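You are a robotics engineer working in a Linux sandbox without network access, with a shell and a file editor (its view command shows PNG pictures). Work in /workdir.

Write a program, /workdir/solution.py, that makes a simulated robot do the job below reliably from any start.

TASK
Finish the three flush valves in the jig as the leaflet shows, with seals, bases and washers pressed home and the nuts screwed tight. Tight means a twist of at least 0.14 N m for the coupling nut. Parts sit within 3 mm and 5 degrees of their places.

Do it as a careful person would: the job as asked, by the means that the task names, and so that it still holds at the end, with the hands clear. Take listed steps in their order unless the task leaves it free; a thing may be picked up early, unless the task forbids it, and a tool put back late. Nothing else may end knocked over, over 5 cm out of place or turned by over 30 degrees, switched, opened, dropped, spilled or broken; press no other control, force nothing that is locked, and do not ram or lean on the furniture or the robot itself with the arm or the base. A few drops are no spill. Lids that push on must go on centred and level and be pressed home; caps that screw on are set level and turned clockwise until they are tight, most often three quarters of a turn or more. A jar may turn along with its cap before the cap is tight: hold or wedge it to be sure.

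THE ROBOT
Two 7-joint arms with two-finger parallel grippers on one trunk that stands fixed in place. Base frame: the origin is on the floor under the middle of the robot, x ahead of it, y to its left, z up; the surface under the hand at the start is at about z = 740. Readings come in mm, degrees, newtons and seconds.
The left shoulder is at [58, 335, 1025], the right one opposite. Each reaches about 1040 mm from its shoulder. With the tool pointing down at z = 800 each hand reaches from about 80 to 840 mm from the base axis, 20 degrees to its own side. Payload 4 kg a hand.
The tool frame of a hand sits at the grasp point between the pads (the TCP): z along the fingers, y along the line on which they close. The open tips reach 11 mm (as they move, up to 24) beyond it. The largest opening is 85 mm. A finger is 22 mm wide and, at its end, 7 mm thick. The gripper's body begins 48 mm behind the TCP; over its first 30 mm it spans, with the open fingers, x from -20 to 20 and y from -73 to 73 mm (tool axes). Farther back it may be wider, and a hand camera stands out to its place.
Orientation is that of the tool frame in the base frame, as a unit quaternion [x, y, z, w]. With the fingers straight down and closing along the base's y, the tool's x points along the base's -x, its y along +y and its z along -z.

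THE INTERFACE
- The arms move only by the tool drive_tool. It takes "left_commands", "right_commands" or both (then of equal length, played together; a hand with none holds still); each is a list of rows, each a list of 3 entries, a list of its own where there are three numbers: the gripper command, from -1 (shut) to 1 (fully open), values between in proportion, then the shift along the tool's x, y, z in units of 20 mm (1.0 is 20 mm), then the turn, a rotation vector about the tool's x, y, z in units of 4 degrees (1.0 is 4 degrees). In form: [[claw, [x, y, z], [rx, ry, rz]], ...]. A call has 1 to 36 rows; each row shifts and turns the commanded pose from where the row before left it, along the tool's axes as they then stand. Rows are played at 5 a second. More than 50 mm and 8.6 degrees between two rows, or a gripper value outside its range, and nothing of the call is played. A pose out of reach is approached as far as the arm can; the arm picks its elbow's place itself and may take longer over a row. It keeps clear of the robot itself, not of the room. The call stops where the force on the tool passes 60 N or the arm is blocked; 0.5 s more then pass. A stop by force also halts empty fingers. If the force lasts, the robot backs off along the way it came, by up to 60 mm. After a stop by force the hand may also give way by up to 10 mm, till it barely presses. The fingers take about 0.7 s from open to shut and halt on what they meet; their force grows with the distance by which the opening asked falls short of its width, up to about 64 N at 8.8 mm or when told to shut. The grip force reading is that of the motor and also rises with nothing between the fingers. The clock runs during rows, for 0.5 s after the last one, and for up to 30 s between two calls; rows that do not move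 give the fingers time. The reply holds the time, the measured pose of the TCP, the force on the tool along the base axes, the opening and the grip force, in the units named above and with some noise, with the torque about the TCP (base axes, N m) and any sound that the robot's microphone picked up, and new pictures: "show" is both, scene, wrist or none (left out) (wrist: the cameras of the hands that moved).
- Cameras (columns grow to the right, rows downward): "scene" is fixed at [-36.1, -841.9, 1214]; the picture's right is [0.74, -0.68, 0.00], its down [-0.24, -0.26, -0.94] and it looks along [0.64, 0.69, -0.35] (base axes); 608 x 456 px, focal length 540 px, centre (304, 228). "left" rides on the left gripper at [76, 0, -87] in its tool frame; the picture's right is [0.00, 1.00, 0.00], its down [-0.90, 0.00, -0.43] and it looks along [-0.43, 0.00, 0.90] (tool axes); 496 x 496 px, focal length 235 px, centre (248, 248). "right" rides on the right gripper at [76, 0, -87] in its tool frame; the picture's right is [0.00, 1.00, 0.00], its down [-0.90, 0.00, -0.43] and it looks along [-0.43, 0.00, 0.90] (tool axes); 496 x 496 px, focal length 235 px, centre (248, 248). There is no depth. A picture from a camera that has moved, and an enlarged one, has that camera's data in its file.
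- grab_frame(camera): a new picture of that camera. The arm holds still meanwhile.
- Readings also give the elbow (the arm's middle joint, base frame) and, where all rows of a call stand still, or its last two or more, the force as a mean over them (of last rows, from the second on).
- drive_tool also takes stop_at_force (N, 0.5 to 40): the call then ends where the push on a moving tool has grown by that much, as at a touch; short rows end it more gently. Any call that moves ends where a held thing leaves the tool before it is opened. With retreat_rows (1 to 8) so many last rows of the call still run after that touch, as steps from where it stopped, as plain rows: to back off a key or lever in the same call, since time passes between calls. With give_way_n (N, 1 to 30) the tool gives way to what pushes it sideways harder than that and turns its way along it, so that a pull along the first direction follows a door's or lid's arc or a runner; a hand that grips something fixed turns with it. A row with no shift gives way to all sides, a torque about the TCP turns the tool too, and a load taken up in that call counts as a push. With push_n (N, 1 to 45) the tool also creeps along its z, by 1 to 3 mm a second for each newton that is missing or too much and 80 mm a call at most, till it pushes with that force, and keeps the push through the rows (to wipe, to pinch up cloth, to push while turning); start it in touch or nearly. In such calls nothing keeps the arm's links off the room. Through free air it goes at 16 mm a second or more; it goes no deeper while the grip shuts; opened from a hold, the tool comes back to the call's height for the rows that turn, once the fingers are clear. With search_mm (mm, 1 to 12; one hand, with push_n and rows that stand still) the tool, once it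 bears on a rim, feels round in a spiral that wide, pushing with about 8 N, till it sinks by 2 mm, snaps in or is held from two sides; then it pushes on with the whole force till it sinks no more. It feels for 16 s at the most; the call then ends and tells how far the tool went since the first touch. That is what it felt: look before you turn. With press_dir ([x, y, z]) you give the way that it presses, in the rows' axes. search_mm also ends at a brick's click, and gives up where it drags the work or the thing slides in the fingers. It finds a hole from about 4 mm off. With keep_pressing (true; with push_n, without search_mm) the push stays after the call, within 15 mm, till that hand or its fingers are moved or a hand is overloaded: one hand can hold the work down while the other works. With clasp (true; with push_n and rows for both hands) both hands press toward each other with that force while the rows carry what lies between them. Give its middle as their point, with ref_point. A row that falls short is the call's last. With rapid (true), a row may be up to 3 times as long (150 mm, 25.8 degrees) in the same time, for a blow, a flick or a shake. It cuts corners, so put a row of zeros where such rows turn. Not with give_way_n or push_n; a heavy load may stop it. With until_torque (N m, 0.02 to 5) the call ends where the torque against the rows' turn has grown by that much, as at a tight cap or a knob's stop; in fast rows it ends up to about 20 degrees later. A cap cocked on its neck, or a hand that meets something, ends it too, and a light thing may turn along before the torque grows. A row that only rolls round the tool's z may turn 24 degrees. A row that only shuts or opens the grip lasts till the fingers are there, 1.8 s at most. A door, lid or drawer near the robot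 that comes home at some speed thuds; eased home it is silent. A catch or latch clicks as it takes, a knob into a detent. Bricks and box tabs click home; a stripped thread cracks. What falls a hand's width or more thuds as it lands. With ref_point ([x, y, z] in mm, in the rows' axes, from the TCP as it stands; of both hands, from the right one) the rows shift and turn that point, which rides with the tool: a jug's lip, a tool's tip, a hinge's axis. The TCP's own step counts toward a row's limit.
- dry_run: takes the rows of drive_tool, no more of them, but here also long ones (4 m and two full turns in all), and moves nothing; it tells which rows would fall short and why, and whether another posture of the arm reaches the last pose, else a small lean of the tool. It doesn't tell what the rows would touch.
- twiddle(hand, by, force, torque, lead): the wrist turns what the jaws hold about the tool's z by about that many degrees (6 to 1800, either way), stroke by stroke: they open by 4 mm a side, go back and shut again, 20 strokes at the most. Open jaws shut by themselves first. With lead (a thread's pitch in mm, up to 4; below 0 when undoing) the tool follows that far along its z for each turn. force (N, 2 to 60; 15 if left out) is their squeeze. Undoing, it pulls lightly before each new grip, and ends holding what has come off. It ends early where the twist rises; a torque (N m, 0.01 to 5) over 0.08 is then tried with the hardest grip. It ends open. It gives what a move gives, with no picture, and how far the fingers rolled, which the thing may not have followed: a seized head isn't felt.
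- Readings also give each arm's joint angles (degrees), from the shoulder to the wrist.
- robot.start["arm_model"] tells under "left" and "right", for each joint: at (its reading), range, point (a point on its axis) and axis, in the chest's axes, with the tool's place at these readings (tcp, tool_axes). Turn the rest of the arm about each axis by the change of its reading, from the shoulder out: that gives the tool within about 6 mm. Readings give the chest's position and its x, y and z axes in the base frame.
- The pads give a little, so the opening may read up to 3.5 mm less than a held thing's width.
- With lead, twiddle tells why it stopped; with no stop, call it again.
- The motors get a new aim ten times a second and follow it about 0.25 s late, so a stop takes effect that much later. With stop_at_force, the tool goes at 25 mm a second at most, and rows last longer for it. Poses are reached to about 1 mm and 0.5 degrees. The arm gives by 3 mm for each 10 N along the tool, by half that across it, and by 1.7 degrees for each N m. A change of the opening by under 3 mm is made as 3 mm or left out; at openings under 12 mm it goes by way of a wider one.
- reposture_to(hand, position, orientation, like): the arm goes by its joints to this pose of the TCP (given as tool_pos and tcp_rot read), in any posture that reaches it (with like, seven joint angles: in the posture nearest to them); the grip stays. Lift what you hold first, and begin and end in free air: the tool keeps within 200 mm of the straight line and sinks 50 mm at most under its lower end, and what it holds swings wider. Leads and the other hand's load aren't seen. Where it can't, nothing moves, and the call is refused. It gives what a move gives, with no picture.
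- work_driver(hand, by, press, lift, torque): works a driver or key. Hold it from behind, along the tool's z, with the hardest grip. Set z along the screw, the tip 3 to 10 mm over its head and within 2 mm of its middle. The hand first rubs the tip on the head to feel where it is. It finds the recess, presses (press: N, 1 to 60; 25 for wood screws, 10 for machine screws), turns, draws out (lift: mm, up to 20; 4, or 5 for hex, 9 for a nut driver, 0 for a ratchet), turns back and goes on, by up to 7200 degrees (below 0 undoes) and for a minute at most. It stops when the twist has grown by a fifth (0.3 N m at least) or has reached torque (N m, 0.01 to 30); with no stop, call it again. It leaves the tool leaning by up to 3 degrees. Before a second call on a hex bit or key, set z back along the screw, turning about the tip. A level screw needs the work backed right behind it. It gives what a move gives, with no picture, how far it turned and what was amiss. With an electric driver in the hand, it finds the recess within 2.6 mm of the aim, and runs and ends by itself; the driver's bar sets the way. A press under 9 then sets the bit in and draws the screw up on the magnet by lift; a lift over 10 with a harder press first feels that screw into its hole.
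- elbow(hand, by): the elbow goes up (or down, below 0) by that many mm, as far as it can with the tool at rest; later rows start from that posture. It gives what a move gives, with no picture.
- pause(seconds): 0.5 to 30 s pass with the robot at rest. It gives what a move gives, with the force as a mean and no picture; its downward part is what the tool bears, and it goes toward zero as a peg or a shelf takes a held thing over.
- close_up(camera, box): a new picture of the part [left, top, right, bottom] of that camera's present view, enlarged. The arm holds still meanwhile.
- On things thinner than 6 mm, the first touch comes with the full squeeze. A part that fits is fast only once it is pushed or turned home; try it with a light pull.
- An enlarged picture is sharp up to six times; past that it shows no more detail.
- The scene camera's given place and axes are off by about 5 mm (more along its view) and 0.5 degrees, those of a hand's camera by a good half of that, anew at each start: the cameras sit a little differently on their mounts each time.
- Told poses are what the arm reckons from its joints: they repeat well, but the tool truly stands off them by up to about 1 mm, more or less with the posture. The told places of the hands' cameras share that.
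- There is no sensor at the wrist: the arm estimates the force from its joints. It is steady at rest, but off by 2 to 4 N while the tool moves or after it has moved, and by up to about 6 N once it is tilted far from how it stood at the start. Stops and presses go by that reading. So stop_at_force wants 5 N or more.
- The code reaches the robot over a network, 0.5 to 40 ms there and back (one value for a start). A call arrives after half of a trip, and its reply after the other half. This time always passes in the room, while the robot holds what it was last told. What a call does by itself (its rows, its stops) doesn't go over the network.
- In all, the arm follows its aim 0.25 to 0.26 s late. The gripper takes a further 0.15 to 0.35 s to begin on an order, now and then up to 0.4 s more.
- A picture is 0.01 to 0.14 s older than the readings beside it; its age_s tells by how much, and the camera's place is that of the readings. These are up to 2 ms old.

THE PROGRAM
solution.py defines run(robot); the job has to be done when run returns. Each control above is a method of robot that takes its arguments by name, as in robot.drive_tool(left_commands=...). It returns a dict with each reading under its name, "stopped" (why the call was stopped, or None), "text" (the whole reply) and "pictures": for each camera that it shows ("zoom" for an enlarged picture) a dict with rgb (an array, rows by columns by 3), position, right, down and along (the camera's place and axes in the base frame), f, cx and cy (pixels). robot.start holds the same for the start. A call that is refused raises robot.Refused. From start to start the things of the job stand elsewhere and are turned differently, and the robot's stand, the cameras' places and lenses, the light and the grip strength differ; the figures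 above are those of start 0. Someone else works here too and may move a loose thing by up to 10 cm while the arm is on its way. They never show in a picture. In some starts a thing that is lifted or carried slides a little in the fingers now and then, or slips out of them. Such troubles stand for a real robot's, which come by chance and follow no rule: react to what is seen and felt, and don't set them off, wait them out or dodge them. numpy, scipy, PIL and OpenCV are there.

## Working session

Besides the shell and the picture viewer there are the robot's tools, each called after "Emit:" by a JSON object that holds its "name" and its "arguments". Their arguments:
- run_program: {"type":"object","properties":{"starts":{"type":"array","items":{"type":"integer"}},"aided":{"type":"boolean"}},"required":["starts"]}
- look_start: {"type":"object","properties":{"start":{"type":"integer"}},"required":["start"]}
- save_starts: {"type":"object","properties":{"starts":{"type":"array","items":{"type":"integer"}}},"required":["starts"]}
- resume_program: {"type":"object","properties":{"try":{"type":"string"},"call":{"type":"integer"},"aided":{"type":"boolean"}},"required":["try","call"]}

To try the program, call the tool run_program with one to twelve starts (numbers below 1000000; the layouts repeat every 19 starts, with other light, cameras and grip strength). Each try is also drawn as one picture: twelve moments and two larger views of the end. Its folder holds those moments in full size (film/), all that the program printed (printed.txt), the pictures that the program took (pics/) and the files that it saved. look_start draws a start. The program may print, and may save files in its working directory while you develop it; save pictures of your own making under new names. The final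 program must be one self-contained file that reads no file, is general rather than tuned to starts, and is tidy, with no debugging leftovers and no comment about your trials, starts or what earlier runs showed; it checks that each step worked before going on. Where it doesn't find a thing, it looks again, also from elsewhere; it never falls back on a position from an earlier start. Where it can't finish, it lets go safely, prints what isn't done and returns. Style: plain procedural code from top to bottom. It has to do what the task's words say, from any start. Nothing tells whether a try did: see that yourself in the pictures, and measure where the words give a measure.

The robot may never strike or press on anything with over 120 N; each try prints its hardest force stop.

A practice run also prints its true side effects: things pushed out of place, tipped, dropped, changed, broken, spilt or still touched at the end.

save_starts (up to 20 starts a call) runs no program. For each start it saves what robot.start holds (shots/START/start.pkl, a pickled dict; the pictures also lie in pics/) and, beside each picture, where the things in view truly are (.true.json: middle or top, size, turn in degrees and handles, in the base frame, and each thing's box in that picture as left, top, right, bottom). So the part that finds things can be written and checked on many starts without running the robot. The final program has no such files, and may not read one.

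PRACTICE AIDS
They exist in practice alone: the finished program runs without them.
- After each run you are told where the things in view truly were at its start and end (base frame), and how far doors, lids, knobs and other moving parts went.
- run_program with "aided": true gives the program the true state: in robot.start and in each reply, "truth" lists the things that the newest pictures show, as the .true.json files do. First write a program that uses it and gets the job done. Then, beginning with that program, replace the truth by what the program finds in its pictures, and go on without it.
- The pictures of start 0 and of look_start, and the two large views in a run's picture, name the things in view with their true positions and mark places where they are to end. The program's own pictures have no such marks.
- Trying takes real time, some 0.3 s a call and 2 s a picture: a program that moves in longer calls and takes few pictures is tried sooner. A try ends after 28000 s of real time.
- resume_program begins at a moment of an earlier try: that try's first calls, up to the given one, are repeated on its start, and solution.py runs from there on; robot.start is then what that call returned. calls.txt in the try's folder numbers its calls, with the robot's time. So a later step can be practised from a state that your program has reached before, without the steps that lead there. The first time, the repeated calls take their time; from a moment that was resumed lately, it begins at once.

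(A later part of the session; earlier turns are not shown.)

```bash
cd /workdir; cp -r src tmp/src_052; cat src/c_move.py src/d_see.py
```

```text
# ---------------------------------------------------------------- moving

def pose(hand):
    return (np.array(job.now[hand + "_tool_pos"], float),
            Rotation.from_quat(job.now[hand + "_tcp_rot"]).as_matrix())


def attitude(hand):
    """The hand's heading and lean."""
    rot = pose(hand)[1]
    return bearing(np.cross(UP, rot[:, 1])), np.degrees(np.arctan2(rot[2, 0], -rot[2, 2]))


def force(hand):
    return np.array(job.now[hand + "_ft_force"], float)


def width(hand):
    return job.now[hand + "_width"]


def receive(reply):
    job.now = reply
    job.sounds += " ".join(row for row in reply["text"].splitlines() if row.startswith("heard:"))


def heard(sound):
    """Whether the sound has come up since it was last asked for."""
    found, job.sounds = sound in job.sounds, job.sounds.replace(sound, "")
    return found


def drive(hand, poses, **options):
    """Plays the poses as rows. Returns why the arm stopped early, or None."""
    pos, rot = job.aim[hand]
    claw = float(np.clip(job.opening[hand] / 42.5 - 1, -1, 1))
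    rows = []
    for to_pos, to_rot in poses:
        rows.append([claw, (rot.T @ (to_pos - pos) / 20).tolist(), (rotvec(rot.T @ to_rot) / 4).tolist()])
        pos, rot = to_pos, to_rot
    for first in range(0, len(rows), 36):
        receive(job.robot.drive_tool(**{hand + "_commands": rows[first:first + 36]}, **options))
        why = job.now["stopped"] or ("out of reach" if "out of reach" in job.now["text"] else None)
        if why:
            break
    off = np.linalg.norm(pose(hand)[0] - pos) > 1.5 or np.linalg.norm(rotvec(pose(hand)[1].T @ rot)) > 0.6
    job.aim[hand] = pose(hand) if why or off or "push_n" in options else (pos, rot)
    return why


def between(start, end, step, sweep):
    """Poses along a straight line, at most step mm and sweep degrees apart, without the start."""
    spin = rotvec(start[1].T @ end[1])
    count = int(max(1, np.ceil(np.linalg.norm(end[0] - start[0]) / step), np.ceil(np.linalg.norm(spin) / sweep)))
    return [(start[0] + (end[0] - start[0]) * t, start[1] @ turn(spin, np.linalg.norm(spin) * t))
            for t in np.arange(1, count + 1) / count]


def slide(hand, pos=None, rot=None, step=25, **options):
    start = job.aim[hand]
    end = (start[0] if pos is None else np.asarray(pos, float), start[1] if rot is None else rot)
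    return drive(hand, between(start, end, step, min(7.5, step / 2)), **options)


def shift(hand, by, step=25, **options):
    return slide(hand, job.aim[hand][0] + by, step=step, **options)


def grip(hand, opening):
    job.opening[hand] = opening
    drive(hand, [job.aim[hand]])
    return width(hand)


def glide(hand, pos=None, rot=None, step=25):
    """A short straight move that has to get there."""
    if slide(hand, pos, rot, step):
        raise Trouble(f"the {hand} hand was stopped short")


def settle(hand, pos, rot):
    """Goes the last bit to a pose and takes out what the arm falls short by."""
    glide(hand, pos, rot, 6)
    miss = pos - pose(hand)[0]
    if np.linalg.norm(miss) > 0.5:
        shift(hand, miss)


def revolve(hand, centre, axis, degrees, feed=0.0, step=7.5, **options):
    """Turns the hand about an axis and shifts it along the axis by feed."""
    pos, rot = job.aim[hand]
    count = max(1, int(np.ceil(abs(degrees) / step)))
    spins = [(turn(axis, degrees * t), feed * t) for t in np.arange(1, count + 1) / count]
    return drive(hand, [(centre + spin @ (pos - centre) + axis * along, spin @ rot) for spin, along in spins], **options)


def rest(seconds=0.5):
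    receive(job.robot.pause(seconds=seconds))


def within_reach(hand, pos, rot, near=310, far=700):
    """The position, moved level toward or away from the shoulder till the wrist is within reach."""
    arm = job.arm[hand]
    span = pos - rot[:, 2] * arm.hand - arm.shoulder
    wanted = np.clip(np.linalg.norm(span), near, far)
    out = np.sqrt(max(wanted ** 2 - span[2] ** 2, 0))
    return pos + unit(span * [1, 1, 0]) * (out - np.hypot(span[0], span[1]))


def outline_balls(hand):
    balls, held = hand_balls(width(hand)), job.held[hand]
    return np.vstack([balls, part_balls(held.kind, held.centre, held.axis)]) if held else balls


def joints(hand):
    return np.array(job.now[hand + "_joint angles"], float)


def joint_line(hand, a, b, step):
    """Stops (position, rotation, joint angles) from a to b with the joints turning evenly, and the elbows."""
    t = np.linspace(0, 1, 2 + int(np.max(abs(b[2] - a[2]) * [1, 1, 0.8, 1, 0.6, 0.6, 0.25]) / step))[:, None]
    q = a[2] + t * (b[2] - a[2])
    pos, rot, elbow = forward(hand, q)
    return pos + (1 - t) * (a[0] - pos[0]) + t * (b[0] - pos[-1]), rot, q, elbow


def plan_route(hand, start, end, balls):
    """Stops that lead from start to end through free air: straight, over the top, or round about."""
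    def stop(pos, rot):
        pos = within_reach(hand, pos, rot)
        margin, q, _ = posture(hand, pos, rot)
        return (pos, rot, q) if margin > 5 else None

    def clear(a, b):
        pos, rot, _, elbow = joint_line(hand, a, b, 2.0)
        needed = np.full(len(pos), 25.0)
        for (at, _, _), gap in zip((start, end), end_gaps):
            needed = np.minimum(needed, gap - 3 + 0.15 * np.linalg.norm(pos - at, axis=1))
        return (clearance(hand, pos, rot, elbow, balls) >= needed).all()

    def length(stops):
        return sum(abs(b[2] - a[2]).max() + 15 for a, b in zip(stops, stops[1:]))

    pos, rot, _, elbow = joint_line(hand, start, end, 1000)
    end_gaps = clearance(hand, pos, rot, elbow, balls)
    if end_gaps[1] < -10:
        raise Trouble(f"there is no room for the {hand} hand where it has to go")
    ways = [(0, 0), (0, 90), (0, 180), (0, 300), (80, 40), (160, 80), (240, 160)]
    outs, ins = ([[e]] + [[e, stop(e[0] - back * e[1][:, 2] + up * UP, e[1])] for back, up in ways[1:]] for e in (start, end))
    outs, ins = ([way for way in side if len(way) == 1 or way[1] and clear(*way)] for side in (outs, ins))
    for a, b in sorted(((a, b) for a in outs for b in ins), key=lambda pair: length(pair[0] + pair[1][::-1])):
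        if clear(a[-1], b[-1]):
            return a + b[::-1]
    chance = np.random.default_rng(0)
    for count in range(250):
        pos, rot, _ = forward(hand, start[2] + chance.uniform(0, 1) * (end[2] - start[2]))
        rot = turn(UP, chance.normal(0, 25)) @ rot @ turn([0, 1, 0], chance.normal(0, 20))
        via = stop(pos + chance.normal([-30, 0, 80], 70 + count / 3), rot)
        if via and clear(via, via):
            first, last = (next((way for way in side[:4] + side[:3:-1][:4] if clear(way[-1], via)), None) for side in (outs, ins))
            if first and last:
                return first + [via] + last[::-1]
            outs += [first + [via]] if first else []
            ins += [last + [via]] if last else []
    raise Trouble(f"there is no clear way for the {hand} hand")


def hop(hand, start, end):
    """Goes from one stop to the next by the joints, or along the same way in rows where the arm refuses that."""
    try:
        receive(job.robot.reposture_to(hand=hand, position=end[0].tolist(), like=end[2].tolist(),
                                       orientation=Rotation.from_matrix(end[1]).as_quat().tolist()))
        job.aim[hand], stopped = pose(hand), job.now["stopped"]
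    except job.robot.Refused:
        way = list(zip(*joint_line(hand, start, end, 10)[:2]))
        stopped = drive(hand, [row for a, b in zip([job.aim[hand]] + way[1:], way[1:]) for row in between(a, b, 20, 5)])
    if stopped:
        raise Trouble(f"the {hand} hand was stopped on its way")


def travel(hand, pos, rot, opening=None):
    """Takes the hand through free air to a pose, by its joints so that the elbow stays up."""
    pos = np.asarray(pos, float)
    margin, q, _ = posture(hand, pos, rot)
    if margin < 0:
        raise Trouble(f"a pose is out of the {hand} arm's reach")
    if opening is not None and opening < width(hand) - 3:
        grip(hand, opening)
    route = plan_route(hand, (*pose(hand), joints(hand)), (pos, rot, q), outline_balls(hand))
    for a, b in zip(route, route[1:]):
        stops = list(zip(*joint_line(hand, a, b, 55)[:3]))
        for start, end in zip(stops, stops[1:]):
            hop(hand, start, end)
    if opening is not None and opening > width(hand) + 3:
        grip(hand, opening)

# ---------------------------------------------------------------- pictures and outlines

def view_of(hand, picture):
    """A picture with its camera's place, corrected for how the camera sits on its mount."""
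    axes = np.column_stack([picture[k] for k in ("right", "down", "along")])
    place, tilt = job.mount[hand]
    rgb = np.asarray(picture["rgb"], np.float32)
    return SimpleNamespace(hand=hand, eye=picture["position"] + axes @ place, axes=axes @ tilt, f=picture["f"],
                           centre=np.array([picture["cx"], picture["cy"]]), rgb=rgb,
                           tone=cv2.GaussianBlur(16 * np.sqrt(rgb), (0, 0), 0.8), tool=pose(hand), opening=width(hand))


def project(view, points):
    d = (np.asarray(points, float) - view.eye) @ view.axes
    return view.centre + view.f * d[..., :2] / np.maximum(d[..., 2:], 1e-3)


def sample(image, pixels):
    """Image values at pixel positions of any shape."""
    flat = (pixels.reshape(-1, 2) - 0.5).astype(np.float32)
    padded = np.resize(flat, (-(-len(flat) // 1024), 1024, 2))
    values = cv2.remap(image, padded[..., 0], padded[..., 1], cv2.INTER_LINEAR, borderMode=cv2.BORDER_REPLICATE)
    return values.reshape((-1,) + image.shape[2:])[:len(flat)].reshape(pixels.shape[:-1] + image.shape[2:])


def in_picture(view, pixels):
    return ((pixels > 3) & (pixels < np.array(view.rgb.shape[1::-1]) - 3)).all(-1)


def snap(hand):
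    return view_of(hand, job.robot.grab_frame(camera=hand)["pictures"][hand])


def zoom(hand, point, radius):
    """An enlarged picture of a ball in the room."""
    pos, rot = pose(hand)
    full = job.robot.start["pictures"][hand]
    d = (rot.T @ (point - pos) - CAMERA_PLACE) @ CAMERA_AXES - job.mount[hand][0]
    size = full["rgb"].shape[0]
    half = np.clip(full["f"] * radius / max(d[2], 1) * np.linalg.norm(d) / max(d[2], 1), size / 12, size / 2)
    u, v = np.clip([full["cx"], full["cy"]] + full["f"] * d[:2] / max(d[2], 1), half, size - half)
    reply = job.robot.close_up(camera=hand, box=[int(u - half), int(v - half), int(u + half), int(v + half)])
    return view_of(hand, reply["pictures"]["zoom"])


def line(a, b, count=12):
    """Points and tangents along a straight edge."""
    a, b = np.asarray(a, float), np.asarray(b, float)
    return a + np.linspace(0.05, 0.95, count)[:, None] * (b - a), np.tile(unit(b - a), (count, 1))


def arc(centre, radius, start=0, end=360, count=36):
    t = np.radians(np.linspace(start, end, count, endpoint=False))
    ring = np.column_stack([np.cos(t), np.sin(t), 0 * t])
    return centre + radius * ring, np.cross(UP, ring)


def joined(edges):
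    return np.vstack([e[0] for e in edges]), np.vstack([e[1] for e in edges])


def hidden_by(kind, centre, axis, points, eye, shrink=0.5):
    """Which of the points a round part hides from the eye."""
    profile = np.array(PROFILE[kind], float)
    low = profile[:, 1].min() - 4
    body = np.zeros((int(4 * (np.ptp(profile[:, 1]) + 8)), int(4 * (profile[:, 0].max() + 4))), np.uint8)
    cv2.fillPoly(body, [np.round(4 * (profile - [0, low])).astype(np.int32)], 1)
    kernel = np.ones((1 + int(8 * abs(shrink)),) * 2, np.uint8)
    body = cv2.erode(body, kernel) if shrink > 0 else cv2.dilate(body, kernel)
    frame = axes_about(axis)
    points, eye = (points - centre) @ frame, (eye - centre) @ frame
    rays = points[:, None] + unit(eye - points)[:, None] * np.arange(2.0, 200)[:, None]
    rows = np.clip(4 * (rays[..., 2] - low) + 0.5, 0, body.shape[0] - 1).astype(int)
    columns = np.clip(4 * np.hypot(rays[..., 0], rays[..., 1]) + 0.5, 0, body.shape[1] - 1).astype(int)
    return body[rows, columns].any(1)


def hidden_by_hand(view, points):
    pos, rot = view.tool
    balls = hand_balls(view.opening)
    balls = balls[balls[:, 2] > -90]
    centres, rays = pos + balls[:, :3] @ rot.T - view.eye, points - view.eye
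    depth = np.linalg.norm(rays, axis=1)
    along = unit(rays) @ centres.T
    off = np.sqrt(np.maximum((centres ** 2).sum(1) - along ** 2, 0))
    return ((off < balls[:, 3] + 3) & (along < depth[:, None]) & (along > 0)).any(1)


def contour(kind, centre, axis, eye, step=2.0, creases=True):
    """Points and tangents of the edges that a round part shows to the eye."""
    profile, frame = np.array(PROFILE[kind], float), axes_about(axis)
    sides = np.roll(profile, -1, 0) - profile
    normals = unit(sides[:, ::-1] * [1, -1])
    x, y, height = (eye - centre) @ frame
    out, toward = np.hypot(x, y) + 1e-6, np.arctan2(y, x)
    edges = []
    for i, (r, h) in enumerate(profile):
        if r > 0:
            points, tangents = arc([0, 0, h], r, count=max(12, int(6.3 * r / step)))
            lit = [n[0] * (points[:, :2] @ [x, y] / r - r) + n[1] * (height - h) > 0 for n in (normals[i - 1], normals[i])]
            seen = (lit[0] != lit[1]) | (lit[0] & lit[1] & (creases and normals[i - 1] @ normals[i] < 0.3))
            edges.append((points[seen], tangents[seen]))
        if abs(normals[i, 0]) > 0.05 and 2 * r + sides[i, 0] > 0:
            grazing = (r - normals[i, 1] * (height - h) / normals[i, 0]) / out
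            for t in toward + np.array([1, -1]) * np.arccos(grazing) if abs(grazing) < 1 else ():
                a, b = ([q * np.cos(t), q * np.sin(t), z] for q, z in (profile[i], profile[i] + sides[i]))
                edges.append(line(a, b, max(1, int(np.linalg.norm(sides[i]) / step))))
    points, tangents = joined(edges)
    points, tangents = centre + points @ frame.T, tangents @ frame.T
    seen = ~hidden_by(kind, centre, axis, points, eye)
    return points[seen], tangents[seen]


def edge_profiles(view, points, tangents, offsets):
    """How strong an edge lies at each offset (pixels) across each model edge."""
    at = project(view, points)
    along = unit(project(view, points + 0.1 * tangents) - at)
    across = along[:, ::-1] * [1, -1]
    steps = np.r_[offsets[0] - 0.5, offsets, offsets[-1] + 0.5]
    grid = at[:, None] + across[:, None] * steps[:, None]
    tones = sum(sample(view.tone, grid + k * along[:, None]) for k in (-1.5, 0, 1.5)) / 3
    return at, across, np.linalg.norm(tones[:, 2:] - tones[:, :-2], axis=2) * in_picture(view, at)[:, None]


def match_edges(view, points, tangents, reach):
    """For each model point the nearby edge in the picture: its place, normal and weight."""
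    offsets = np.arange(-reach - 0.5, reach + 0.51, 0.5)
    at, across, strength = edge_profiles(view, points, tangents, offsets)
    peaks = (strength[:, 1:-1] >= strength[:, :-2]) & (strength[:, 1:-1] >= strength[:, 2:])
    merit = np.sqrt(strength[:, 1:-1]) * np.exp(-0.5 * (offsets[1:-1] / reach) ** 2) * peaks
    k, rows = merit.argmax(1) + 1, np.arange(len(points))
    a, b, c = (strength[rows, k + j] for j in (-1, 0, 1))
    found = offsets[k] + 0.5 * np.clip(0.5 * (a - c) / np.minimum(a - 2 * b + c, -1e-6), -1, 1)
    return at + across * found[:, None], across, np.clip((b - 2) / 10, 0, 1) * (merit.max(1) > 0)


def edge_merits(view, points, tangents, shifts):
    """For each of the given shifts of a model, how well it lays the model on the picture's edges."""
    jumps = project(view, points + shifts[:, None]) - project(view, points)
    reach = np.ceil(np.linalg.norm(jumps, axis=2).max()) + 2
    _, across, strength = edge_profiles(view, points, tangents, np.arange(-reach, reach + 0.1, 0.5))
    strength = cv2.GaussianBlur(np.sqrt(np.clip(strength - 1.5, 0, 25)).astype(np.float32), (0, 1), 2.5)
    return strength[np.arange(len(points)), np.round(2 * ((jumps * across).sum(2) + reach)).astype(int)].mean(1)


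def fit_edges(views, models, moved, spread, reaches, start=None):
    """Fits parameters x so that moved(x, points) lies on the edges in all views.

    spread is how far each parameter is expected to be from zero. Returns x and the share of
    the model that found its edge."""
    x = np.zeros(len(spread)) if start is None else np.array(start, float)
    for reach in reaches:
        matches = [match_edges(v, moved(x, p), moved(x, p + t) - moved(x, p), reach) for v, (p, t) in zip(views, models)]
        weights = np.concatenate([m[2] for m in matches])

        def misses(y):
            return np.concatenate([((project(v, moved(y, p)) - at) * across).sum(1)
                                   for v, (p, _), (at, across, _) in zip(views, models, matches)])

        for _ in range(3):
            trust = weights / np.sqrt(1 + (misses(x) / max(reach / 4, 0.6)) ** 2)
            x = least_squares(lambda y: np.r_[misses(y) * trust, 2 * y / spread], x, method="lm", max_nfev=30).x
    return x, float(np.mean((abs(misses(x)) < 1.5) & (weights > 0.15)))


def grid(*extents):
    """All points of a grid, given as (half size, step) for each axis."""
    ticks = [np.arange(-int(half / step), int(half / step) + 1) * step for half, step in extents]
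    return np.stack(np.meshgrid(*ticks, indexing="ij"), -1).reshape(-1, len(extents)).astype(float)


def fit_part(view, kind, centre, axis, slack=(4, 4, 2), lean=2.0, covers=(), heights=(-1000, 1000),
             frame=np.eye(3), tip=0, squash=0.0, tries=5):
    """Refines the place of a round part: (centre, axis, share of its outline that was found).

    slack is how far off it may be along the axes of frame, tip how far it may be tipped about the
    frame's y and lean how far otherwise. squash is by what share it is narrower along that y, covers
    are parts that may hide it, heights is the stretch of it that counts, and tries the number of
    first guesses that are followed up."""
    def visible(centre, axis):
        points, tangents = contour(kind, centre, axis, view.eye)
        points -= squash * np.outer((points - centre) @ frame[:, 1], frame[:, 1])
        height = (points - centre) @ axis
        keep = in_picture(view, project(view, points)) & (height >= heights[0]) & (height <= heights[1])
        keep &= ~hidden_by_hand(view, points)
        for cover in covers:
            keep &= ~hidden_by(*cover, points, view.eye, -1.0)
        return points[keep], tangents[keep]

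    def refine(centre, axis):
        def moved(x, points):
            spin = Rotation.from_rotvec(np.radians(axes_about(axis)[:, :2] @ x[3:])).as_matrix()
            return middle + (points - middle) @ spin.T + frame @ x[:3]

        for reaches in ((7, 5), (4, 3, 2.5)):
            model = visible(centre, axis)
            if len(model[0]) < 20:
                return centre, axis, 0.0
            middle = centre + axis * np.mean((model[0] - centre) @ axis)
            x, share = fit_edges([view], [model], moved, np.r_[np.clip(slack / 2, 0.02, 4), lean, lean], reaches)
            centre, axis = moved(x, centre), unit(moved(x, centre + axis) - moved(x, centre))
        return centre, axis, share

    centre, axis, slack = np.array(centre, float), unit(axis), np.array(slack, float)
    points, _ = visible(centre, axis)
    if len(points) < 20:
        return centre, axis, 0.0
    height = np.mean((points - centre) @ axis)
    pivot, tips = centre + height * axis, grid((tip, 2.0))[:, 0]
    shifts = grid(*[(s, np.clip(s / 7, 0.6, 1.2)) for s in slack]) @ frame.T
    axes = [turn(frame[:, 1], degrees) @ axis for degrees in tips]
    merits = np.array([edge_merits(view, *visible(pivot - height * one, one), shifts) for one in axes])
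    merits -= merits.max() * (0.002 * np.linalg.norm(shifts, axis=1) + 0.003 * abs(tips)[:, None])
    fits = []
    for _ in range(tries):
        i, j = np.unravel_index(merits.argmax(), merits.shape)
        fits.append(refine(pivot + shifts[j] - height * axes[i], axes[i]))
        merits[np.hypot(np.linalg.norm(shifts - shifts[j], axis=1), 0.3 * (tips - tips[i])[:, None]) < 3] = -1
        if fits[-1][2] > 0.88 or merits.max() < 0:
            break
    return max(fits, key=lambda fit: fit[2] - 0.005 * angle(fit[1], axis))


def calibrate(hand, picture):
    """Finds how the camera sits on its mount from the outline of the open gripper."""
    job.mount[hand] = np.zeros(3), np.eye(3)
    view = view_of(hand, picture)
    view.eye, view.axes = np.zeros(3), np.eye(3)
    points, tangents = joined([line(np.multiply(e[:3], side), np.multiply(e[3:], side), 10)
                               for e in GRIPPER_EDGES for side in ([1, 1, 1], [1, -1, 1])])
    model = (points - CAMERA_PLACE) @ CAMERA_AXES, tangents @ CAMERA_AXES

    def moved(x, p):
        return (p - x[:3]) @ Rotation.from_rotvec(np.radians(x[3:])).as_matrix()

    shifts = grid((5.6, 0.7), (5.6, 0.7), (11, 1.0))
    start = -shifts[edge_merits(view, *model, shifts).argmax()]
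    x, share = fit_edges([view], [model], moved, np.array([10, 10, 20, 1.2, 1.2, 1.2]), (6, 4, 3, 2), np.r_[start, 0, 0, 0])
    if share > 0.6:
        job.mount[hand] = x[:3], Rotation.from_rotvec(np.radians(x[3:])).as_matrix()
    return share > 0.6
```

```bash
cd /workdir; cat src/e_find.py; cat src/z_debug.py
```

```text
# ---------------------------------------------------------------- finding things

def table_colour(view):
    """The blue and the brightness that the table has for this camera."""
    rgb = cv2.blur(view.rgb, (5, 5))[:280].reshape(-1, 3)
    blue = np.log((rgb[:, 2] + 8) / (rgb[:, 0] + 8))
    table = blue > np.percentile(blue, 90) - 0.2
    return np.median(blue[table]), np.median(rgb[table].mean(1))


def colour_map(view, colour):
    """How surely each pixel has the colour, from 0 to 1."""
    red, green, blue = np.log(cv2.GaussianBlur(view.rgb, (0, 0), 0.7) + 8).transpose(2, 0, 1)
    table_blue, table_light = job.table_colour[view.hand]
    blueness, light = (blue - red - table_blue) / 0.43 + 1, view.rgb.mean(2) / table_light
    ramps = {"table": [4 * blueness - 1.8, 5 * light - 1.5], "orange": [6 * (red - green) - 1.8],
             "white": [2.2 - 3.5 * abs(blueness), 2.5 * light - 2], "black": [4 - 5 * light, 2.5 - 2.5 * blueness]}
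    return np.clip(ramps[colour], 0, 1).prod(0).astype(np.float32)


def corners(solid):
    middle, rot, half = solid
    if len(half) == 3:
        return middle + ((grid((1, 1), (1, 1), (1, 1)) * half) @ rot.T)
    return middle + np.vstack([arc([0, 0, z], half[0], count=16)[0] for z in (-half[1], half[1])]) @ rot.T


def open_map(view, names):
    """Where neither the hand nor any of the named things blocks the view: 1 there and 0 elsewhere."""
    free = np.zeros(view.rgb.shape[:2], np.float32)
    free[2:-2, 2:-2] = 1
    if "walls" in names:
        pixels = np.dstack(np.meshgrid(*[np.arange(n) + 0.5 for n in free.shape[::-1]]))
        rays = np.dstack([(pixels - view.centre) / view.f, free * 0 + 1]) @ view.axes.T
        ground = view.eye[:2] + rays[..., :2] * (TABLE - view.eye[2]) / np.minimum(rays[..., 2:], -1e-3)
        free *= ((ground > job.table[0] - 25) & (ground < job.table[1])).all(2)
    pos, rot = view.tool
    for ball in hand_balls(view.opening):
        middle = pos + rot @ ball[:3]
        ring = arc(np.zeros(3), ball[3] + 3, count=12)[0] @ axes_about(middle - view.eye).T
        if ball[2] > -90:
            cv2.fillConvexPoly(free, np.clip(project(view, middle + ring), -9000, 9000).astype(np.int32), 0)
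    for solid in [solid for name in names if name != "walls" for solid in job.solids.get(name, ())]:
        points = corners(solid)
        points = points[(points - view.eye) @ view.axes[:, 2] > 20]
        if len(points) > 2:
            cv2.fillConvexPoly(free, cv2.convexHull(project(view, points).astype(np.int32)), 0)
    return free


def search(views, sign, places, rots, blocked, count, apart):
    """The best places for a thing that has a colour at some points and another at others.

    Returns up to count of (score, place, rotation), no two of them nearer than apart."""
    colour, inside, outside = sign
    maps = [np.dstack([free * colour_map(view, colour), free]) for view in views for free in [open_map(view, blocked)]]

    def share(points, unseen):
        sums = sum(sample(image, np.clip(project(view, points), -9, 9000)) for view, image in zip(views, maps))
        return ((sums[..., 0] + 0.05 * unseen) / (sums[..., 1] + 0.05)).mean(1)

    found = []
    for rot in rots:
        rough = share(places[:, None] + inside[::len(inside) // 7] @ rot.T, 0.3)
        likely = places[np.argsort(-rough)[:max(400, len(places) // 8)]]
        scores = share(likely[:, None] + inside @ rot.T, 0.3) - 0.8 * share(likely[:, None] + outside @ rot.T, 0.4)
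        found += [(scores[i], likely[i], rot) for i in np.argsort(-scores)[:200]]
    chosen = []
    for one in sorted(found, key=lambda one: -one[0]):
        if len(chosen) < count and all(np.linalg.norm(one[1] - place) > apart for _, place, _ in chosen):
            chosen.append(one)
    return chosen


def table_places(step, height):
    low, high = job.table
    return grid(*[((high[i] - low[i]) / 2, step) for i in (0, 1)], (0, 1)) + np.r_[(low + high) / 2, TABLE + height]


def find_table(views):
    """The table's extent, and the walls that stand along its far and left edges."""
    places = grid((600, 10), (1000, 10), (0, 1)) + [750, 0, TABLE]
    seen = np.max([sample(open_map(v, ()) * colour_map(v, "table"), np.clip(project(v, places), -9, 9000)) for v in views], 0)
    blue = places[seen > 0.6]
    if len(blue) < 3000:
        raise Trouble("the table is not in sight")
    spans = [[value for value, count in zip(*np.unique(blue[:, i], return_counts=True)) if count > 22] for i in (0, 1)]
    job.table = np.array([min(span) for span in spans]) - 5, np.array([max(span) for span in spans]) + 5
    far, left = job.table[1]
    job.solids["walls"] = [box(np.zeros(3), np.eye(3), (far, -2000, 0), (3000, 2000, 3000)),
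                           box(np.zeros(3), np.eye(3), (-1000, left, 0), (3000, 2000, 3000))]


def fit_flat(views, edges, place, rot, reaches, slack=0):
    """Refines the place and the turn of something that stands on the table, given its edges."""
    def moved(x, points):
        return place + np.r_[x[:2], 0] + points @ (turn(UP, x[2]) @ rot).T

    pairs = []
    for view in views:
        seen = sample(open_map(view, ()), np.clip(project(view, moved(np.zeros(3), edges[0])), -9, 9000)) > 0.9
        pairs += [(view, (edges[0][seen], edges[1][seen]))] * int(seen.sum() > 10)
    if not pairs:
        return place, rot, 0.0
    view, (points, tangents) = max(pairs, key=lambda pair: len(pair[1][0]))
    shifts, yaws = grid((slack, 1), (slack, 1), (0, 1)), grid((slack / 4, 0.75))[:, 0]
    merits = np.array([edge_merits(view, moved([0, 0, yaw], points), tangents @ rot.T, shifts) for yaw in yaws])
    i, j = np.unravel_index(merits.argmax(), merits.shape)
    x, share = fit_edges(*zip(*pairs), moved, np.array([15, 15, 5.0]), reaches, np.r_[shifts[j, :2], yaws[i]])
    return place + np.r_[x[:2], 0], turn(UP, x[2]) @ rot, share


def fit_jig(views, place, rot, sure):
    """The cups' places as these views show them, and the jig's axes."""
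    middles = [np.array([0, k * CUP_PITCH, 0]) for k in (-1, 0, 1)]
    edges = [arc(m + CUP_TOP * UP, CUP_RADIUS, -130, 135, 40) for m in middles]
    edges += [arc(m + (CUP_FOOT + 1) * UP, CUP_HOLE, -120, 130, 24) for m in middles]
    edges += [line((44, y, CUP_TOP + 1), (54.2, y, CUP_TOP + 1), 5) for y in (-133.4, 133.4)]
    edges += [line((54.2, -133, CUP_TOP + 1), (54.2, 133, CUP_TOP + 1), 24), line((-60, -130, 8), (-60, 130, 8), 24)]
    place, rot, share = fit_flat(views, joined(edges), place, rot, (3, 2, 1.5), 14)
    note("jigfit", place, bearing(rot[:, 0]), share)
    if share < sure:
        raise Trouble("the jig cannot be made out")
    return [place + rot @ m for m in middles], rot


def find_jig(views):
    inside = np.vstack([arc([0, k * CUP_PITCH, z], r, -115, 130, 8)[0] for k in (-1, 0, 1) for r, z in ((40, CUP_TOP), (34, 125))])
    outside = np.vstack([line((x, -130, z), (x, 130, z), 16)[0] for x, z in ((50, CUP_TOP), (-55, 10), (-60, CUP_TOP), (70, CUP_TOP))])
    (_, place, rot), = search(views, ("black", inside, outside), table_places(8, 0),
                              [turn(UP, yaw) for yaw in (0, -6, 6, -12, 12)], ("walls",), 1, 0)
    cups, rot = fit_jig(views, place, rot, 0.35)
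    job.front = bearing(-rot[:, 0])
    for stack, cup in zip(job.stacks, cups):
        stack.cup, stack.centre, stack.axis = {hand: cup for hand in HANDS}, cup + VALVE_HEIGHT * UP, UP
    job.solids["jig"] = [box(cups[1], rot, (-61, -158, 0), (75, 158, 11)), box(cups[1], rot, (43, -135, 0), (56, 135, CUP_TOP))]
    job.solids["cups"] = [rod(cup + CUP_FOOT * UP, cup + CUP_TOP * UP, CUP_RADIUS) for cup in cups]


def find_leaflet(views):
    """The leaflet stands on a foot and leans back by 30 degrees."""
    sheet = turn([0, 1, 0], 30)
    inside = np.vstack([line((0, -200, z), (0, 200, z), 12)[0] for z in (10, 50, 140, 270)]) @ sheet.T
    outside = np.vstack([line((0, -210, -15), (0, 210, -15), 24)[0]] + [line((0, y, 0), (0, y, 150), 8)[0] for y in (-225, 225)])
    (score, place, rot), = search(views, ("white", inside, outside @ sheet.T), table_places(12, 5),
                                  [turn(UP, yaw) for yaw in range(-30, 31, 5)], ("walls", "jig", "cups"), 1, 0)
    points, tangents = joined([line((0, -210, 0), (0, 210, 0), 40)] + [line((0, y, 0), (0, y, 297), 24) for y in (-210, 210)])
    place, rot, share = fit_flat(views, (points @ sheet.T, tangents @ sheet.T), place, rot, (8, 6, 4, 2))
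    if score < 0.25 or share < 0.3:
        raise Trouble("the leaflet is not in sight")
    job.solids["leaflet"] = [box(place, rot @ sheet, (-2, -213, 0), (30, 213, 302)), box(place, rot, (0, -213, -5), (185, 213, 10))]


def candidates(views, kind, places, count, blocked, tip=0):
    """Where parts of a kind seem to lie, tipped over by so much: (score, centre, axis), best first."""
    colour, *sides = LOOKS[kind]
    rot = turn([0, 1, 0], tip)
    inside, outside = (np.vstack([arc([0, 0, h], r, 7 * h, 7 * h + 360, 11)[0] for r, h in rings]) @ rot.T for rings in sides)
    if tip % 180:
        outside = np.array([(h * rot[0, 2] + x, side * r, h * rot[2, 2]) for r, h in sides[1] for side in (-1, 1) for x in (-6, 6)])
    turns = [turn(UP, yaw) for yaw in range(0, 360 if tip % 180 else 1, 9)]
    found = search(views, (colour, inside, outside), places, turns, blocked, count, 50)
    return [(score, place, spin @ rot[:, 2]) for score, place, spin in found]


def fit_loop(view, centre, axis, toward, span):
    """The direction in which a valve's loop stands off its stem, looked for within span of toward."""
    def outline(degrees):
        out = unit(turn(axis, degrees) @ (toward - axis * (toward @ axis)))
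        bars = [line(*[centre + r * out + h * axis for r, h in ends], 14) for ends in zip(LOOP, LOOP[1:])]
        return out, joined(bars)[0]

    light, free = cv2.GaussianBlur(view.rgb.mean(2), (0, 0), 1.0), open_map(view, ())
    rings = arc(np.zeros(3), 1, count=8)[0][:4] @ view.axes.T
    guesses = []
    for degrees in grid((span, 1.0))[:, 0]:
        out, points = outline(degrees)
        on, *beside = (sample(light, project(view, points[:, None] + side * 4.0 * rings)) for side in (0, 1, -1))
        ridge = np.clip(np.minimum(on - beside[0], on - beside[1]).max(1) / (on[:, 0] + 10), 0, 0.25)
        guesses.append((4 * np.mean(ridge * sample(free, project(view, points))), out))
    best = max(merit for merit, _ in guesses)
    return unit(sum(out for merit, out in guesses if merit >= 0.9 * best)), best


# ---------------------------------------------------------------- keeping track of the parts

def note_solids():
    """Enters the loose parts and the valves in the jig as things to keep clear of."""
    job.solids = {name: solids for name, solids in job.solids.items() if name in ("walls", "jig", "cups", "leaflet", "rails")}
    for number, part in enumerate(job.loose):
        part.name = f"{part.kind} {number}"
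        job.solids[part.name] = part_solids(part.kind, part.centre, part.axis)
    for stack in job.stacks:
        job.solids[stack.name] = [solid for kind in stack.parts for solid in part_solids(*placed(stack, kind))]


def placed(stack, kind):
    return kind, stack.centre + PART[kind].home * stack.axis, stack.axis


def missing(kind):
    """How many parts of a kind are neither in the jig nor in a hand."""
    return 3 - sum(kind in stack.parts for stack in job.stacks) - sum(bool(held) and held.kind == kind for held in job.held.values())


def in_sight(view, part, blocked):
    points = part_balls(part.kind, part.centre, part.axis)[:, :3]
    return sample(open_map(view, blocked), np.clip(project(view, points), -9, 9000)).mean()


def sightings(views, kind, near, blocked):
    """The loose parts of a kind that these views show, the surest first.

    Thin parts may have come off their board, and a part that was dropped may lie in any way."""
    spec, seen = PART[kind], []
    fallen = [(way["tip"], way["laid"]) for way in FALLEN.get(kind, ()) if kind in job.dropped]
    for tip, laid in [(spec.tip, spec.laid)] + [(0, 0)] * spec.thin + fallen:
        places = table_places(8 if tip % 180 else 4, laid)
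        places = places if near is None else places[np.linalg.norm(places - near, axis=1) < 260]
        for score, centre, axis in candidates(views, kind, places, 5, blocked, tip):
            part = SimpleNamespace(kind=kind, centre=centre, axis=axis)
            view = max(views, key=lambda v: in_sight(v, part, blocked) - np.linalg.norm(v.eye - centre) / 1500)
            if score > 0.45 and in_sight(view, part, blocked) > 0.6:
                part.centre, tilted, share = fit_part(view, kind, centre, axis, (6, 6, 0.1), 3 if tip % 180 else 0.1, tries=2)
                part.axis = turn(UP, bearing(tilted) - bearing(axis)) @ axis
                seen += [(score + share + 0.1 * (laid == spec.laid), part)] * (share > spec.sure + 0.12)
    return [part for _, part in sorted(seen, key=lambda pair: -pair[0])]


def take_stock(views, near=None):
    """Brings the list of loose parts up to date with these views, all over the table or round one place."""
    fixed = ["walls", "jig", "cups", "leaflet"] + [stack.name for stack in job.stacks]
    for kind in ("valve", "base", "nut", "seal", "washer"):
        blocked = fixed + [part.name for part in job.loose if part.kind != kind and part.kind in ("valve", "base") and kind != "valve"]
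        unseen = [part for part in job.loose if part.kind == kind and (
            max(in_sight(view, part, blocked) for view in views) < 0.95 or near is not None and np.linalg.norm(part.centre - near) > 240)]
        found = []
        for part in sightings(views, kind, near, blocked) + unseen if missing(kind) else ():
            if all(np.linalg.norm(part.centre - one.centre) > 45 for one in found):
                found.append(part)
        job.loose = [part for part in job.loose if part.kind != kind] + found[:missing(kind)]
        note_solids()


def find_rails():
    """The washers lie in a row, each on two rails that run along the row."""
    spots = job.spots = np.array([part.centre for part in job.loose if part.kind == "washer"])
    job.rails = turn(UP, bearing(np.linalg.svd(spots - spots.mean(0))[2][0]) if len(spots) > 1 else 90)
    job.solids["rails"] = [box(spot, job.rails, (-42, -19, -10), (42, 19, 0)) for spot in spots]


def viewpoint(hand, point, distances, headings, leans, skip=()):
    """The best pose from which the hand's camera has a free sight of a point. The first of each choice is preferred."""
    sight = CAMERA_AXES @ unit([0, -0.15, 1])
    options = [(d, h, lean) for d in distances for h in headings for lean in leans]
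    poses = [(point - aim(h, lean) @ (CAMERA_PLACE + d * sight), aim(h, lean)) for d, h, lean in options]
    merits = rate(hand, poses, outline_balls(hand), gap=30)
    merits -= abs(np.array(options) - options[0]) @ [0.03, 0.08, 0.15]
    rays = np.array([point - np.linspace(45, d, 16)[:, None] * (aim(h, lean) @ sight) for d, h, lean in options])
    for name, solids in {**job.solids, "arm": arm_solids(other(hand))}.items():
        for solid in () if name in skip else solids:
            merits -= np.clip(15 - distance(solid, rays.reshape(-1, 3)).reshape(len(rays), -1).min(1), 0, 30)
    if merits.max() < -95:
        raise Trouble(f"the {hand} hand finds no place to look from")
    return poses[merits.argmax()]


def around(middle, reach, step):
    """Values about a middle one. The first is the middle itself at a step's first try, and another one at each further try."""
    values = sorted(middle + grid((reach, step))[:, 0], key=lambda value: abs(value - middle))
    return np.roll(values, -3 * job.tries)


def park(hand):
    side = 1 if hand == "left" else -1
    if np.linalg.norm(pose(hand)[0] - [430, 440 * side, 1100]) > 5:
        travel(hand, np.array([430, 440 * side, 1100]), aim(0, 18))


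def survey():
    """Pictures of the whole table from both hands, taken from other places each time."""
    aside, views = np.array([30, -70, -15]) * (0, 1, -1)[job.surveys % 3], []
    job.surveys += 1
    for hand, pos, rot in (("left", (430, 440, 1100), aim(0, 18)), ("right", (430, -440, 1100), aim(0, 18)),
                           ("left", (590, 130, 1140), aim(-20, 25)), ("right", (660, -200, 1140), aim(15, 25))):
        if not job.held[hand]:
            travel(hand, pos + aside, rot)
            rest()
            views.append(snap(hand))
            if pos[1] == 130:
                park(hand)
    return views


# ======== development aids, left out of the final file
import pickle as _pk, base64 as _b64, zlib as _zl, time as _tm, traceback as _tb
np.set_printoptions(precision=1,suppress=True,linewidth=200)
DBG=SimpleNamespace(n=0,calls=0,out=None,done=[],last=[],t0=_tm.time(),truth=None,skip=0,loud=False)
def log(*a):
    s='[%d|%.0f] '%(DBG.calls,job.now['t'])+' '.join('%.2f'%x if isinstance(x,(float,np.floating)) else str(x) for x in a)
    if DBG.out: DBG.out.write(s+'\n');DBG.out.flush()
    elif DBG.loud: print(s)
note=log
def st(hand,tag=''):
    p,R=pose(hand);n=job.now
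    log(tag,hand[0],p,'hd %.0f ln %.0f'%(bearing(np.cross(UP,R[:,1])),np.degrees(np.arctan2(R[2,0],-R[2,2]))),'aim-',job.aim[hand][0]-p,'F',n[hand+'_ft_force'],'w',n[hand+'_width'],'ff',n[hand+'_finger_force'],'q',[int(q) for q in n[hand+'_joint angles']])
def overlay(view,points,name):
    im=view.rgb.astype(np.uint8).copy()
    for u,v in project(view,points):
        if abs(u)<3000 and abs(v)<3000: cv2.circle(im,(int((u-.5)*16),int((v-.5)*16)),14,(0,255,0),-1,cv2.LINE_AA,4)
    DBG.n+=1;cv2.imwrite('o%03d_c%d_%s.jpg'%(DBG.n,DBG.calls,name.replace(' ','_')),im[...,::-1])
def keep(name,obj):
    def slim(o):
        if isinstance(o,SimpleNamespace) and hasattr(o,'tone'): return dict({k:v for k,v in vars(o).items() if k not in('tone','rgb')},png=cv2.imencode('.jpg',o.rgb.astype(np.uint8),[1,97])[1])
        if isinstance(o,(list,tuple)): return [slim(x) for x in o]
        return o
    _pk.dump(slim(obj),open(name+'.pkl','wb'))
_fit_part=fit_part
def fit_part(view,kind,centre,axis,*a,**k):
    views=[view];c,ax,s=_fit_part(view,kind,centre,axis,*a,**k)
    close=views[0].f>300
    tr=''
    if close and DBG.truth:
        t=[x for x in DBG.truth if kind.split()[-1] in x['name'].split()[-1] and 'tilt' in x]
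        mid=c+ax*{'seal':1.75,'base':41.5,'washer':3,'nut':10}.get(kind,0)
        if t: x=min(t,key=lambda x:np.linalg.norm(x['centre']-mid));tr='TRUTH err %s tilt %s yaw %s'%(mid-x['centre'],x['tilt'],x['yaw'])
    log('fit' if close else ' far',kind,c,'moved',c-centre,'axis',np.degrees(ax[:2]),'share %.2f'%s,'o%d'%(DBG.n+1) if close else '',tr)
    if close:
        overlay(view,contour(kind,c,ax,view.eye)[0],kind)
        if DBG.out: keep('f%03d'%DBG.n,[views,kind,centre,axis,a,k])
    return c,ax,s
_fit_loop=fit_loop
def fit_loop(view,centre,axis,*a):
    out,m=_fit_loop(view,centre,axis,*a);log('loop %.1f merit %.2f'%(bearing(out),m),'o%d'%(DBG.n+1))
    overlay(view,joined([line(*[centre+r*out+h*axis for r,h in ends],14) for ends in zip(LOOP,LOOP[1:])])[0],'loop')
    if DBG.out: keep('f%03d'%DBG.n,[view,centre,axis,a])
    return out,m
def traced(name,after=None):
    f=globals()[name]
    def g(*a,**k):
        r=f(*a,**k)
        if after: after(r,*a)
        return r
    globals()[name]=g
traced('travel',lambda r,h,*a:st(h,'travel'))
traced('grip',lambda r,h,o:st(h,'grip %.0f'%o) if not(h=='right' and job.hold) else None)
traced('look_at_top',lambda r,*a:log('top',r))
traced('recover',lambda r,*a:log('recovered'))
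traced('lower',lambda r,s,k,*a:st('right','lower %.1f'%((held_place('right')[1]-placed(s,k)[1])@s.axis)))
traced('press',lambda r,h,*a:st(h,'press %s'%r))
traced('measure_hold',lambda r,h:log('slid %.1f'%r) or log('hold',job.held[h].centre+PART[job.held[h].kind].at*job.held[h].axis,'lean %.1f roll %.1f'%(np.degrees(np.arctan2(job.held[h].axis[0],-job.held[h].axis[2])),np.degrees(job.held[h].axis[1]))))
traced('take_stock',lambda r,v,*a:(log('stock',' '.join('%s(%.0f,%.0f%s)'%(p.kind[0],*p.centre[:2],' tip %.0f to %.0f'%(angle(p.axis,UP),bearing(p.axis)) if has_fallen(p) else '') for p in job.loose)),keep('v%d'%DBG.calls,v) if DBG.out else 0))
traced('stroke_headings',lambda r,*a:log('strokes',r))
traced('cup_leans',lambda r,*a:log('leans',{k:round(float(v)) for k,v in r.items()}))
traced('plan_grasp',lambda r,h,p,*a:log('  plan',p.name,'%.0f'%r[0],'hd %.0f ln %.0f'%(bearing(np.cross(UP,r[1][:,1])),np.degrees(np.arcsin(r[1][2,0]))),*([p.goal[0].centre,p.goal[0].axis,'hd %.0f ln %.0f'%(bearing(np.cross(UP,p.goal[1][:,1])),np.degrees(np.arcsin(p.goal[1][2,0])))] if getattr(p,'goal',0) else [])))
class Spy:
    def __init__(s,r): s.r=r;s.start=r.start;s.Refused=r.Refused
    def __getattr__(s,n):
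        f=getattr(s.r,n)
        def g(**k):
            try: r=f(**k)
            except s.Refused as x: log('REFUSED',n,x);raise
            DBG.calls+=1
            if r.get('truth') and r.get('pictures'): DBG.truth=r['truth']
            ls=[l for l in r['text'].split('\n') if not l.startswith(('left_','right_','chest','t:','taken','stops so far','head pan')) and 'joints allow' not in l and 'f, cx and cy' not in l and l.strip()]
            if ls: log('   >>',n,' | '.join(ls).replace('; the commanded pose is now the measured one','')[:300],'F',r['right_ft_force'] if 'right_commands' in k else r['left_ft_force'] if 'left_commands' in k else '',k.get('push_n',''))
            return r
        return g
def begin(robot):
    job.robot=robot;job.now=robot.start
    job.arm={h:read_arm(h) for h in HANDS};job.aim={h:pose(h) for h in HANDS}
    job.opening={h:85.0 for h in HANDS};job.held={h:None for h in HANDS};job.solids={};job.mount={};job.tries=0;job.picks=[];job.sounds='';job.failed=False;job.surveys=0;job.dropped=set()
STATE=None
_attempt=attempt
def attempt(step,*a):
    if DBG.skip: DBG.skip-=1;return True
    def wrapped(*a):
        log('=====',step.__name__,*[getattr(x,'name',x) for x in a if not isinstance(x,list)],'real %.0f cpu %.0f'%(_tm.time()-DBG.t0,_tm.process_time()))
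        start={'pictures':{h:{k:(v if k!='rgb' else v.shape) for k,v in p.items()} for h,p in job.robot.start['pictures'].items()},'chest position':job.robot.start['chest position']}
        _pk.dump((DBG.calls,len(DBG.done),start,{k:v for k,v in vars(job).items() if k not in('robot','now')}),open('state_%d.pkl'%DBG.calls,'wb'))
        try: return step(*a)
        except Exception as why: log('TROUBLE',why,'' if isinstance(why,Trouble) else _tb.format_exc());raise
    r=_attempt(wrapped,*a);DBG.done.append(step.__name__);return r
_prepare=prepare
def prepare(robot):
    if not STATE: return _prepare(robot)
    DBG.calls,DBG.skip,start,state=_pk.loads(_zl.decompress(_b64.b64decode(STATE)));DBG.done=[0]*DBG.skip
    job.hold=None;job.picks=[];job.sounds='';job.failed=False;job.dropped=set();job.surveys=1;vars(job).update(state);job.robot=robot;job.now=robot.start
    if 'bars' in state:
        job.rails=job.bars;job.solids['rails']=job.solids.pop('bars');del job.bars;DBG.skip+=3+(DBG.skip>=3);DBG.done=[0]*DBG.skip
        for s in job.stacks: s.unseen=0
    for s in job.stacks: s.offered=getattr(s,'offered',None)
    job.spots=getattr(job,'spots',np.array([b[0]+5*UP for b in job.solids['rails']]))
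    for p in start['pictures'].values(): p['rgb']=np.zeros(p['rgb'])
    robot.start=dict(robot.start,**start)
_run=run
def run(robot):
    DBG.out=open('log.txt','w')
    try: _run(Spy(robot))
    except Exception as x:
        DBG.out.write(_tb.format_exc());print('CRASH',repr(x)[:150],_tb.extract_tb(x.__traceback__)[-1][2])
    print('steps done',len(DBG.done),'real %.0f s'%(_tm.time()-DBG.t0));DBG.out.close()
```

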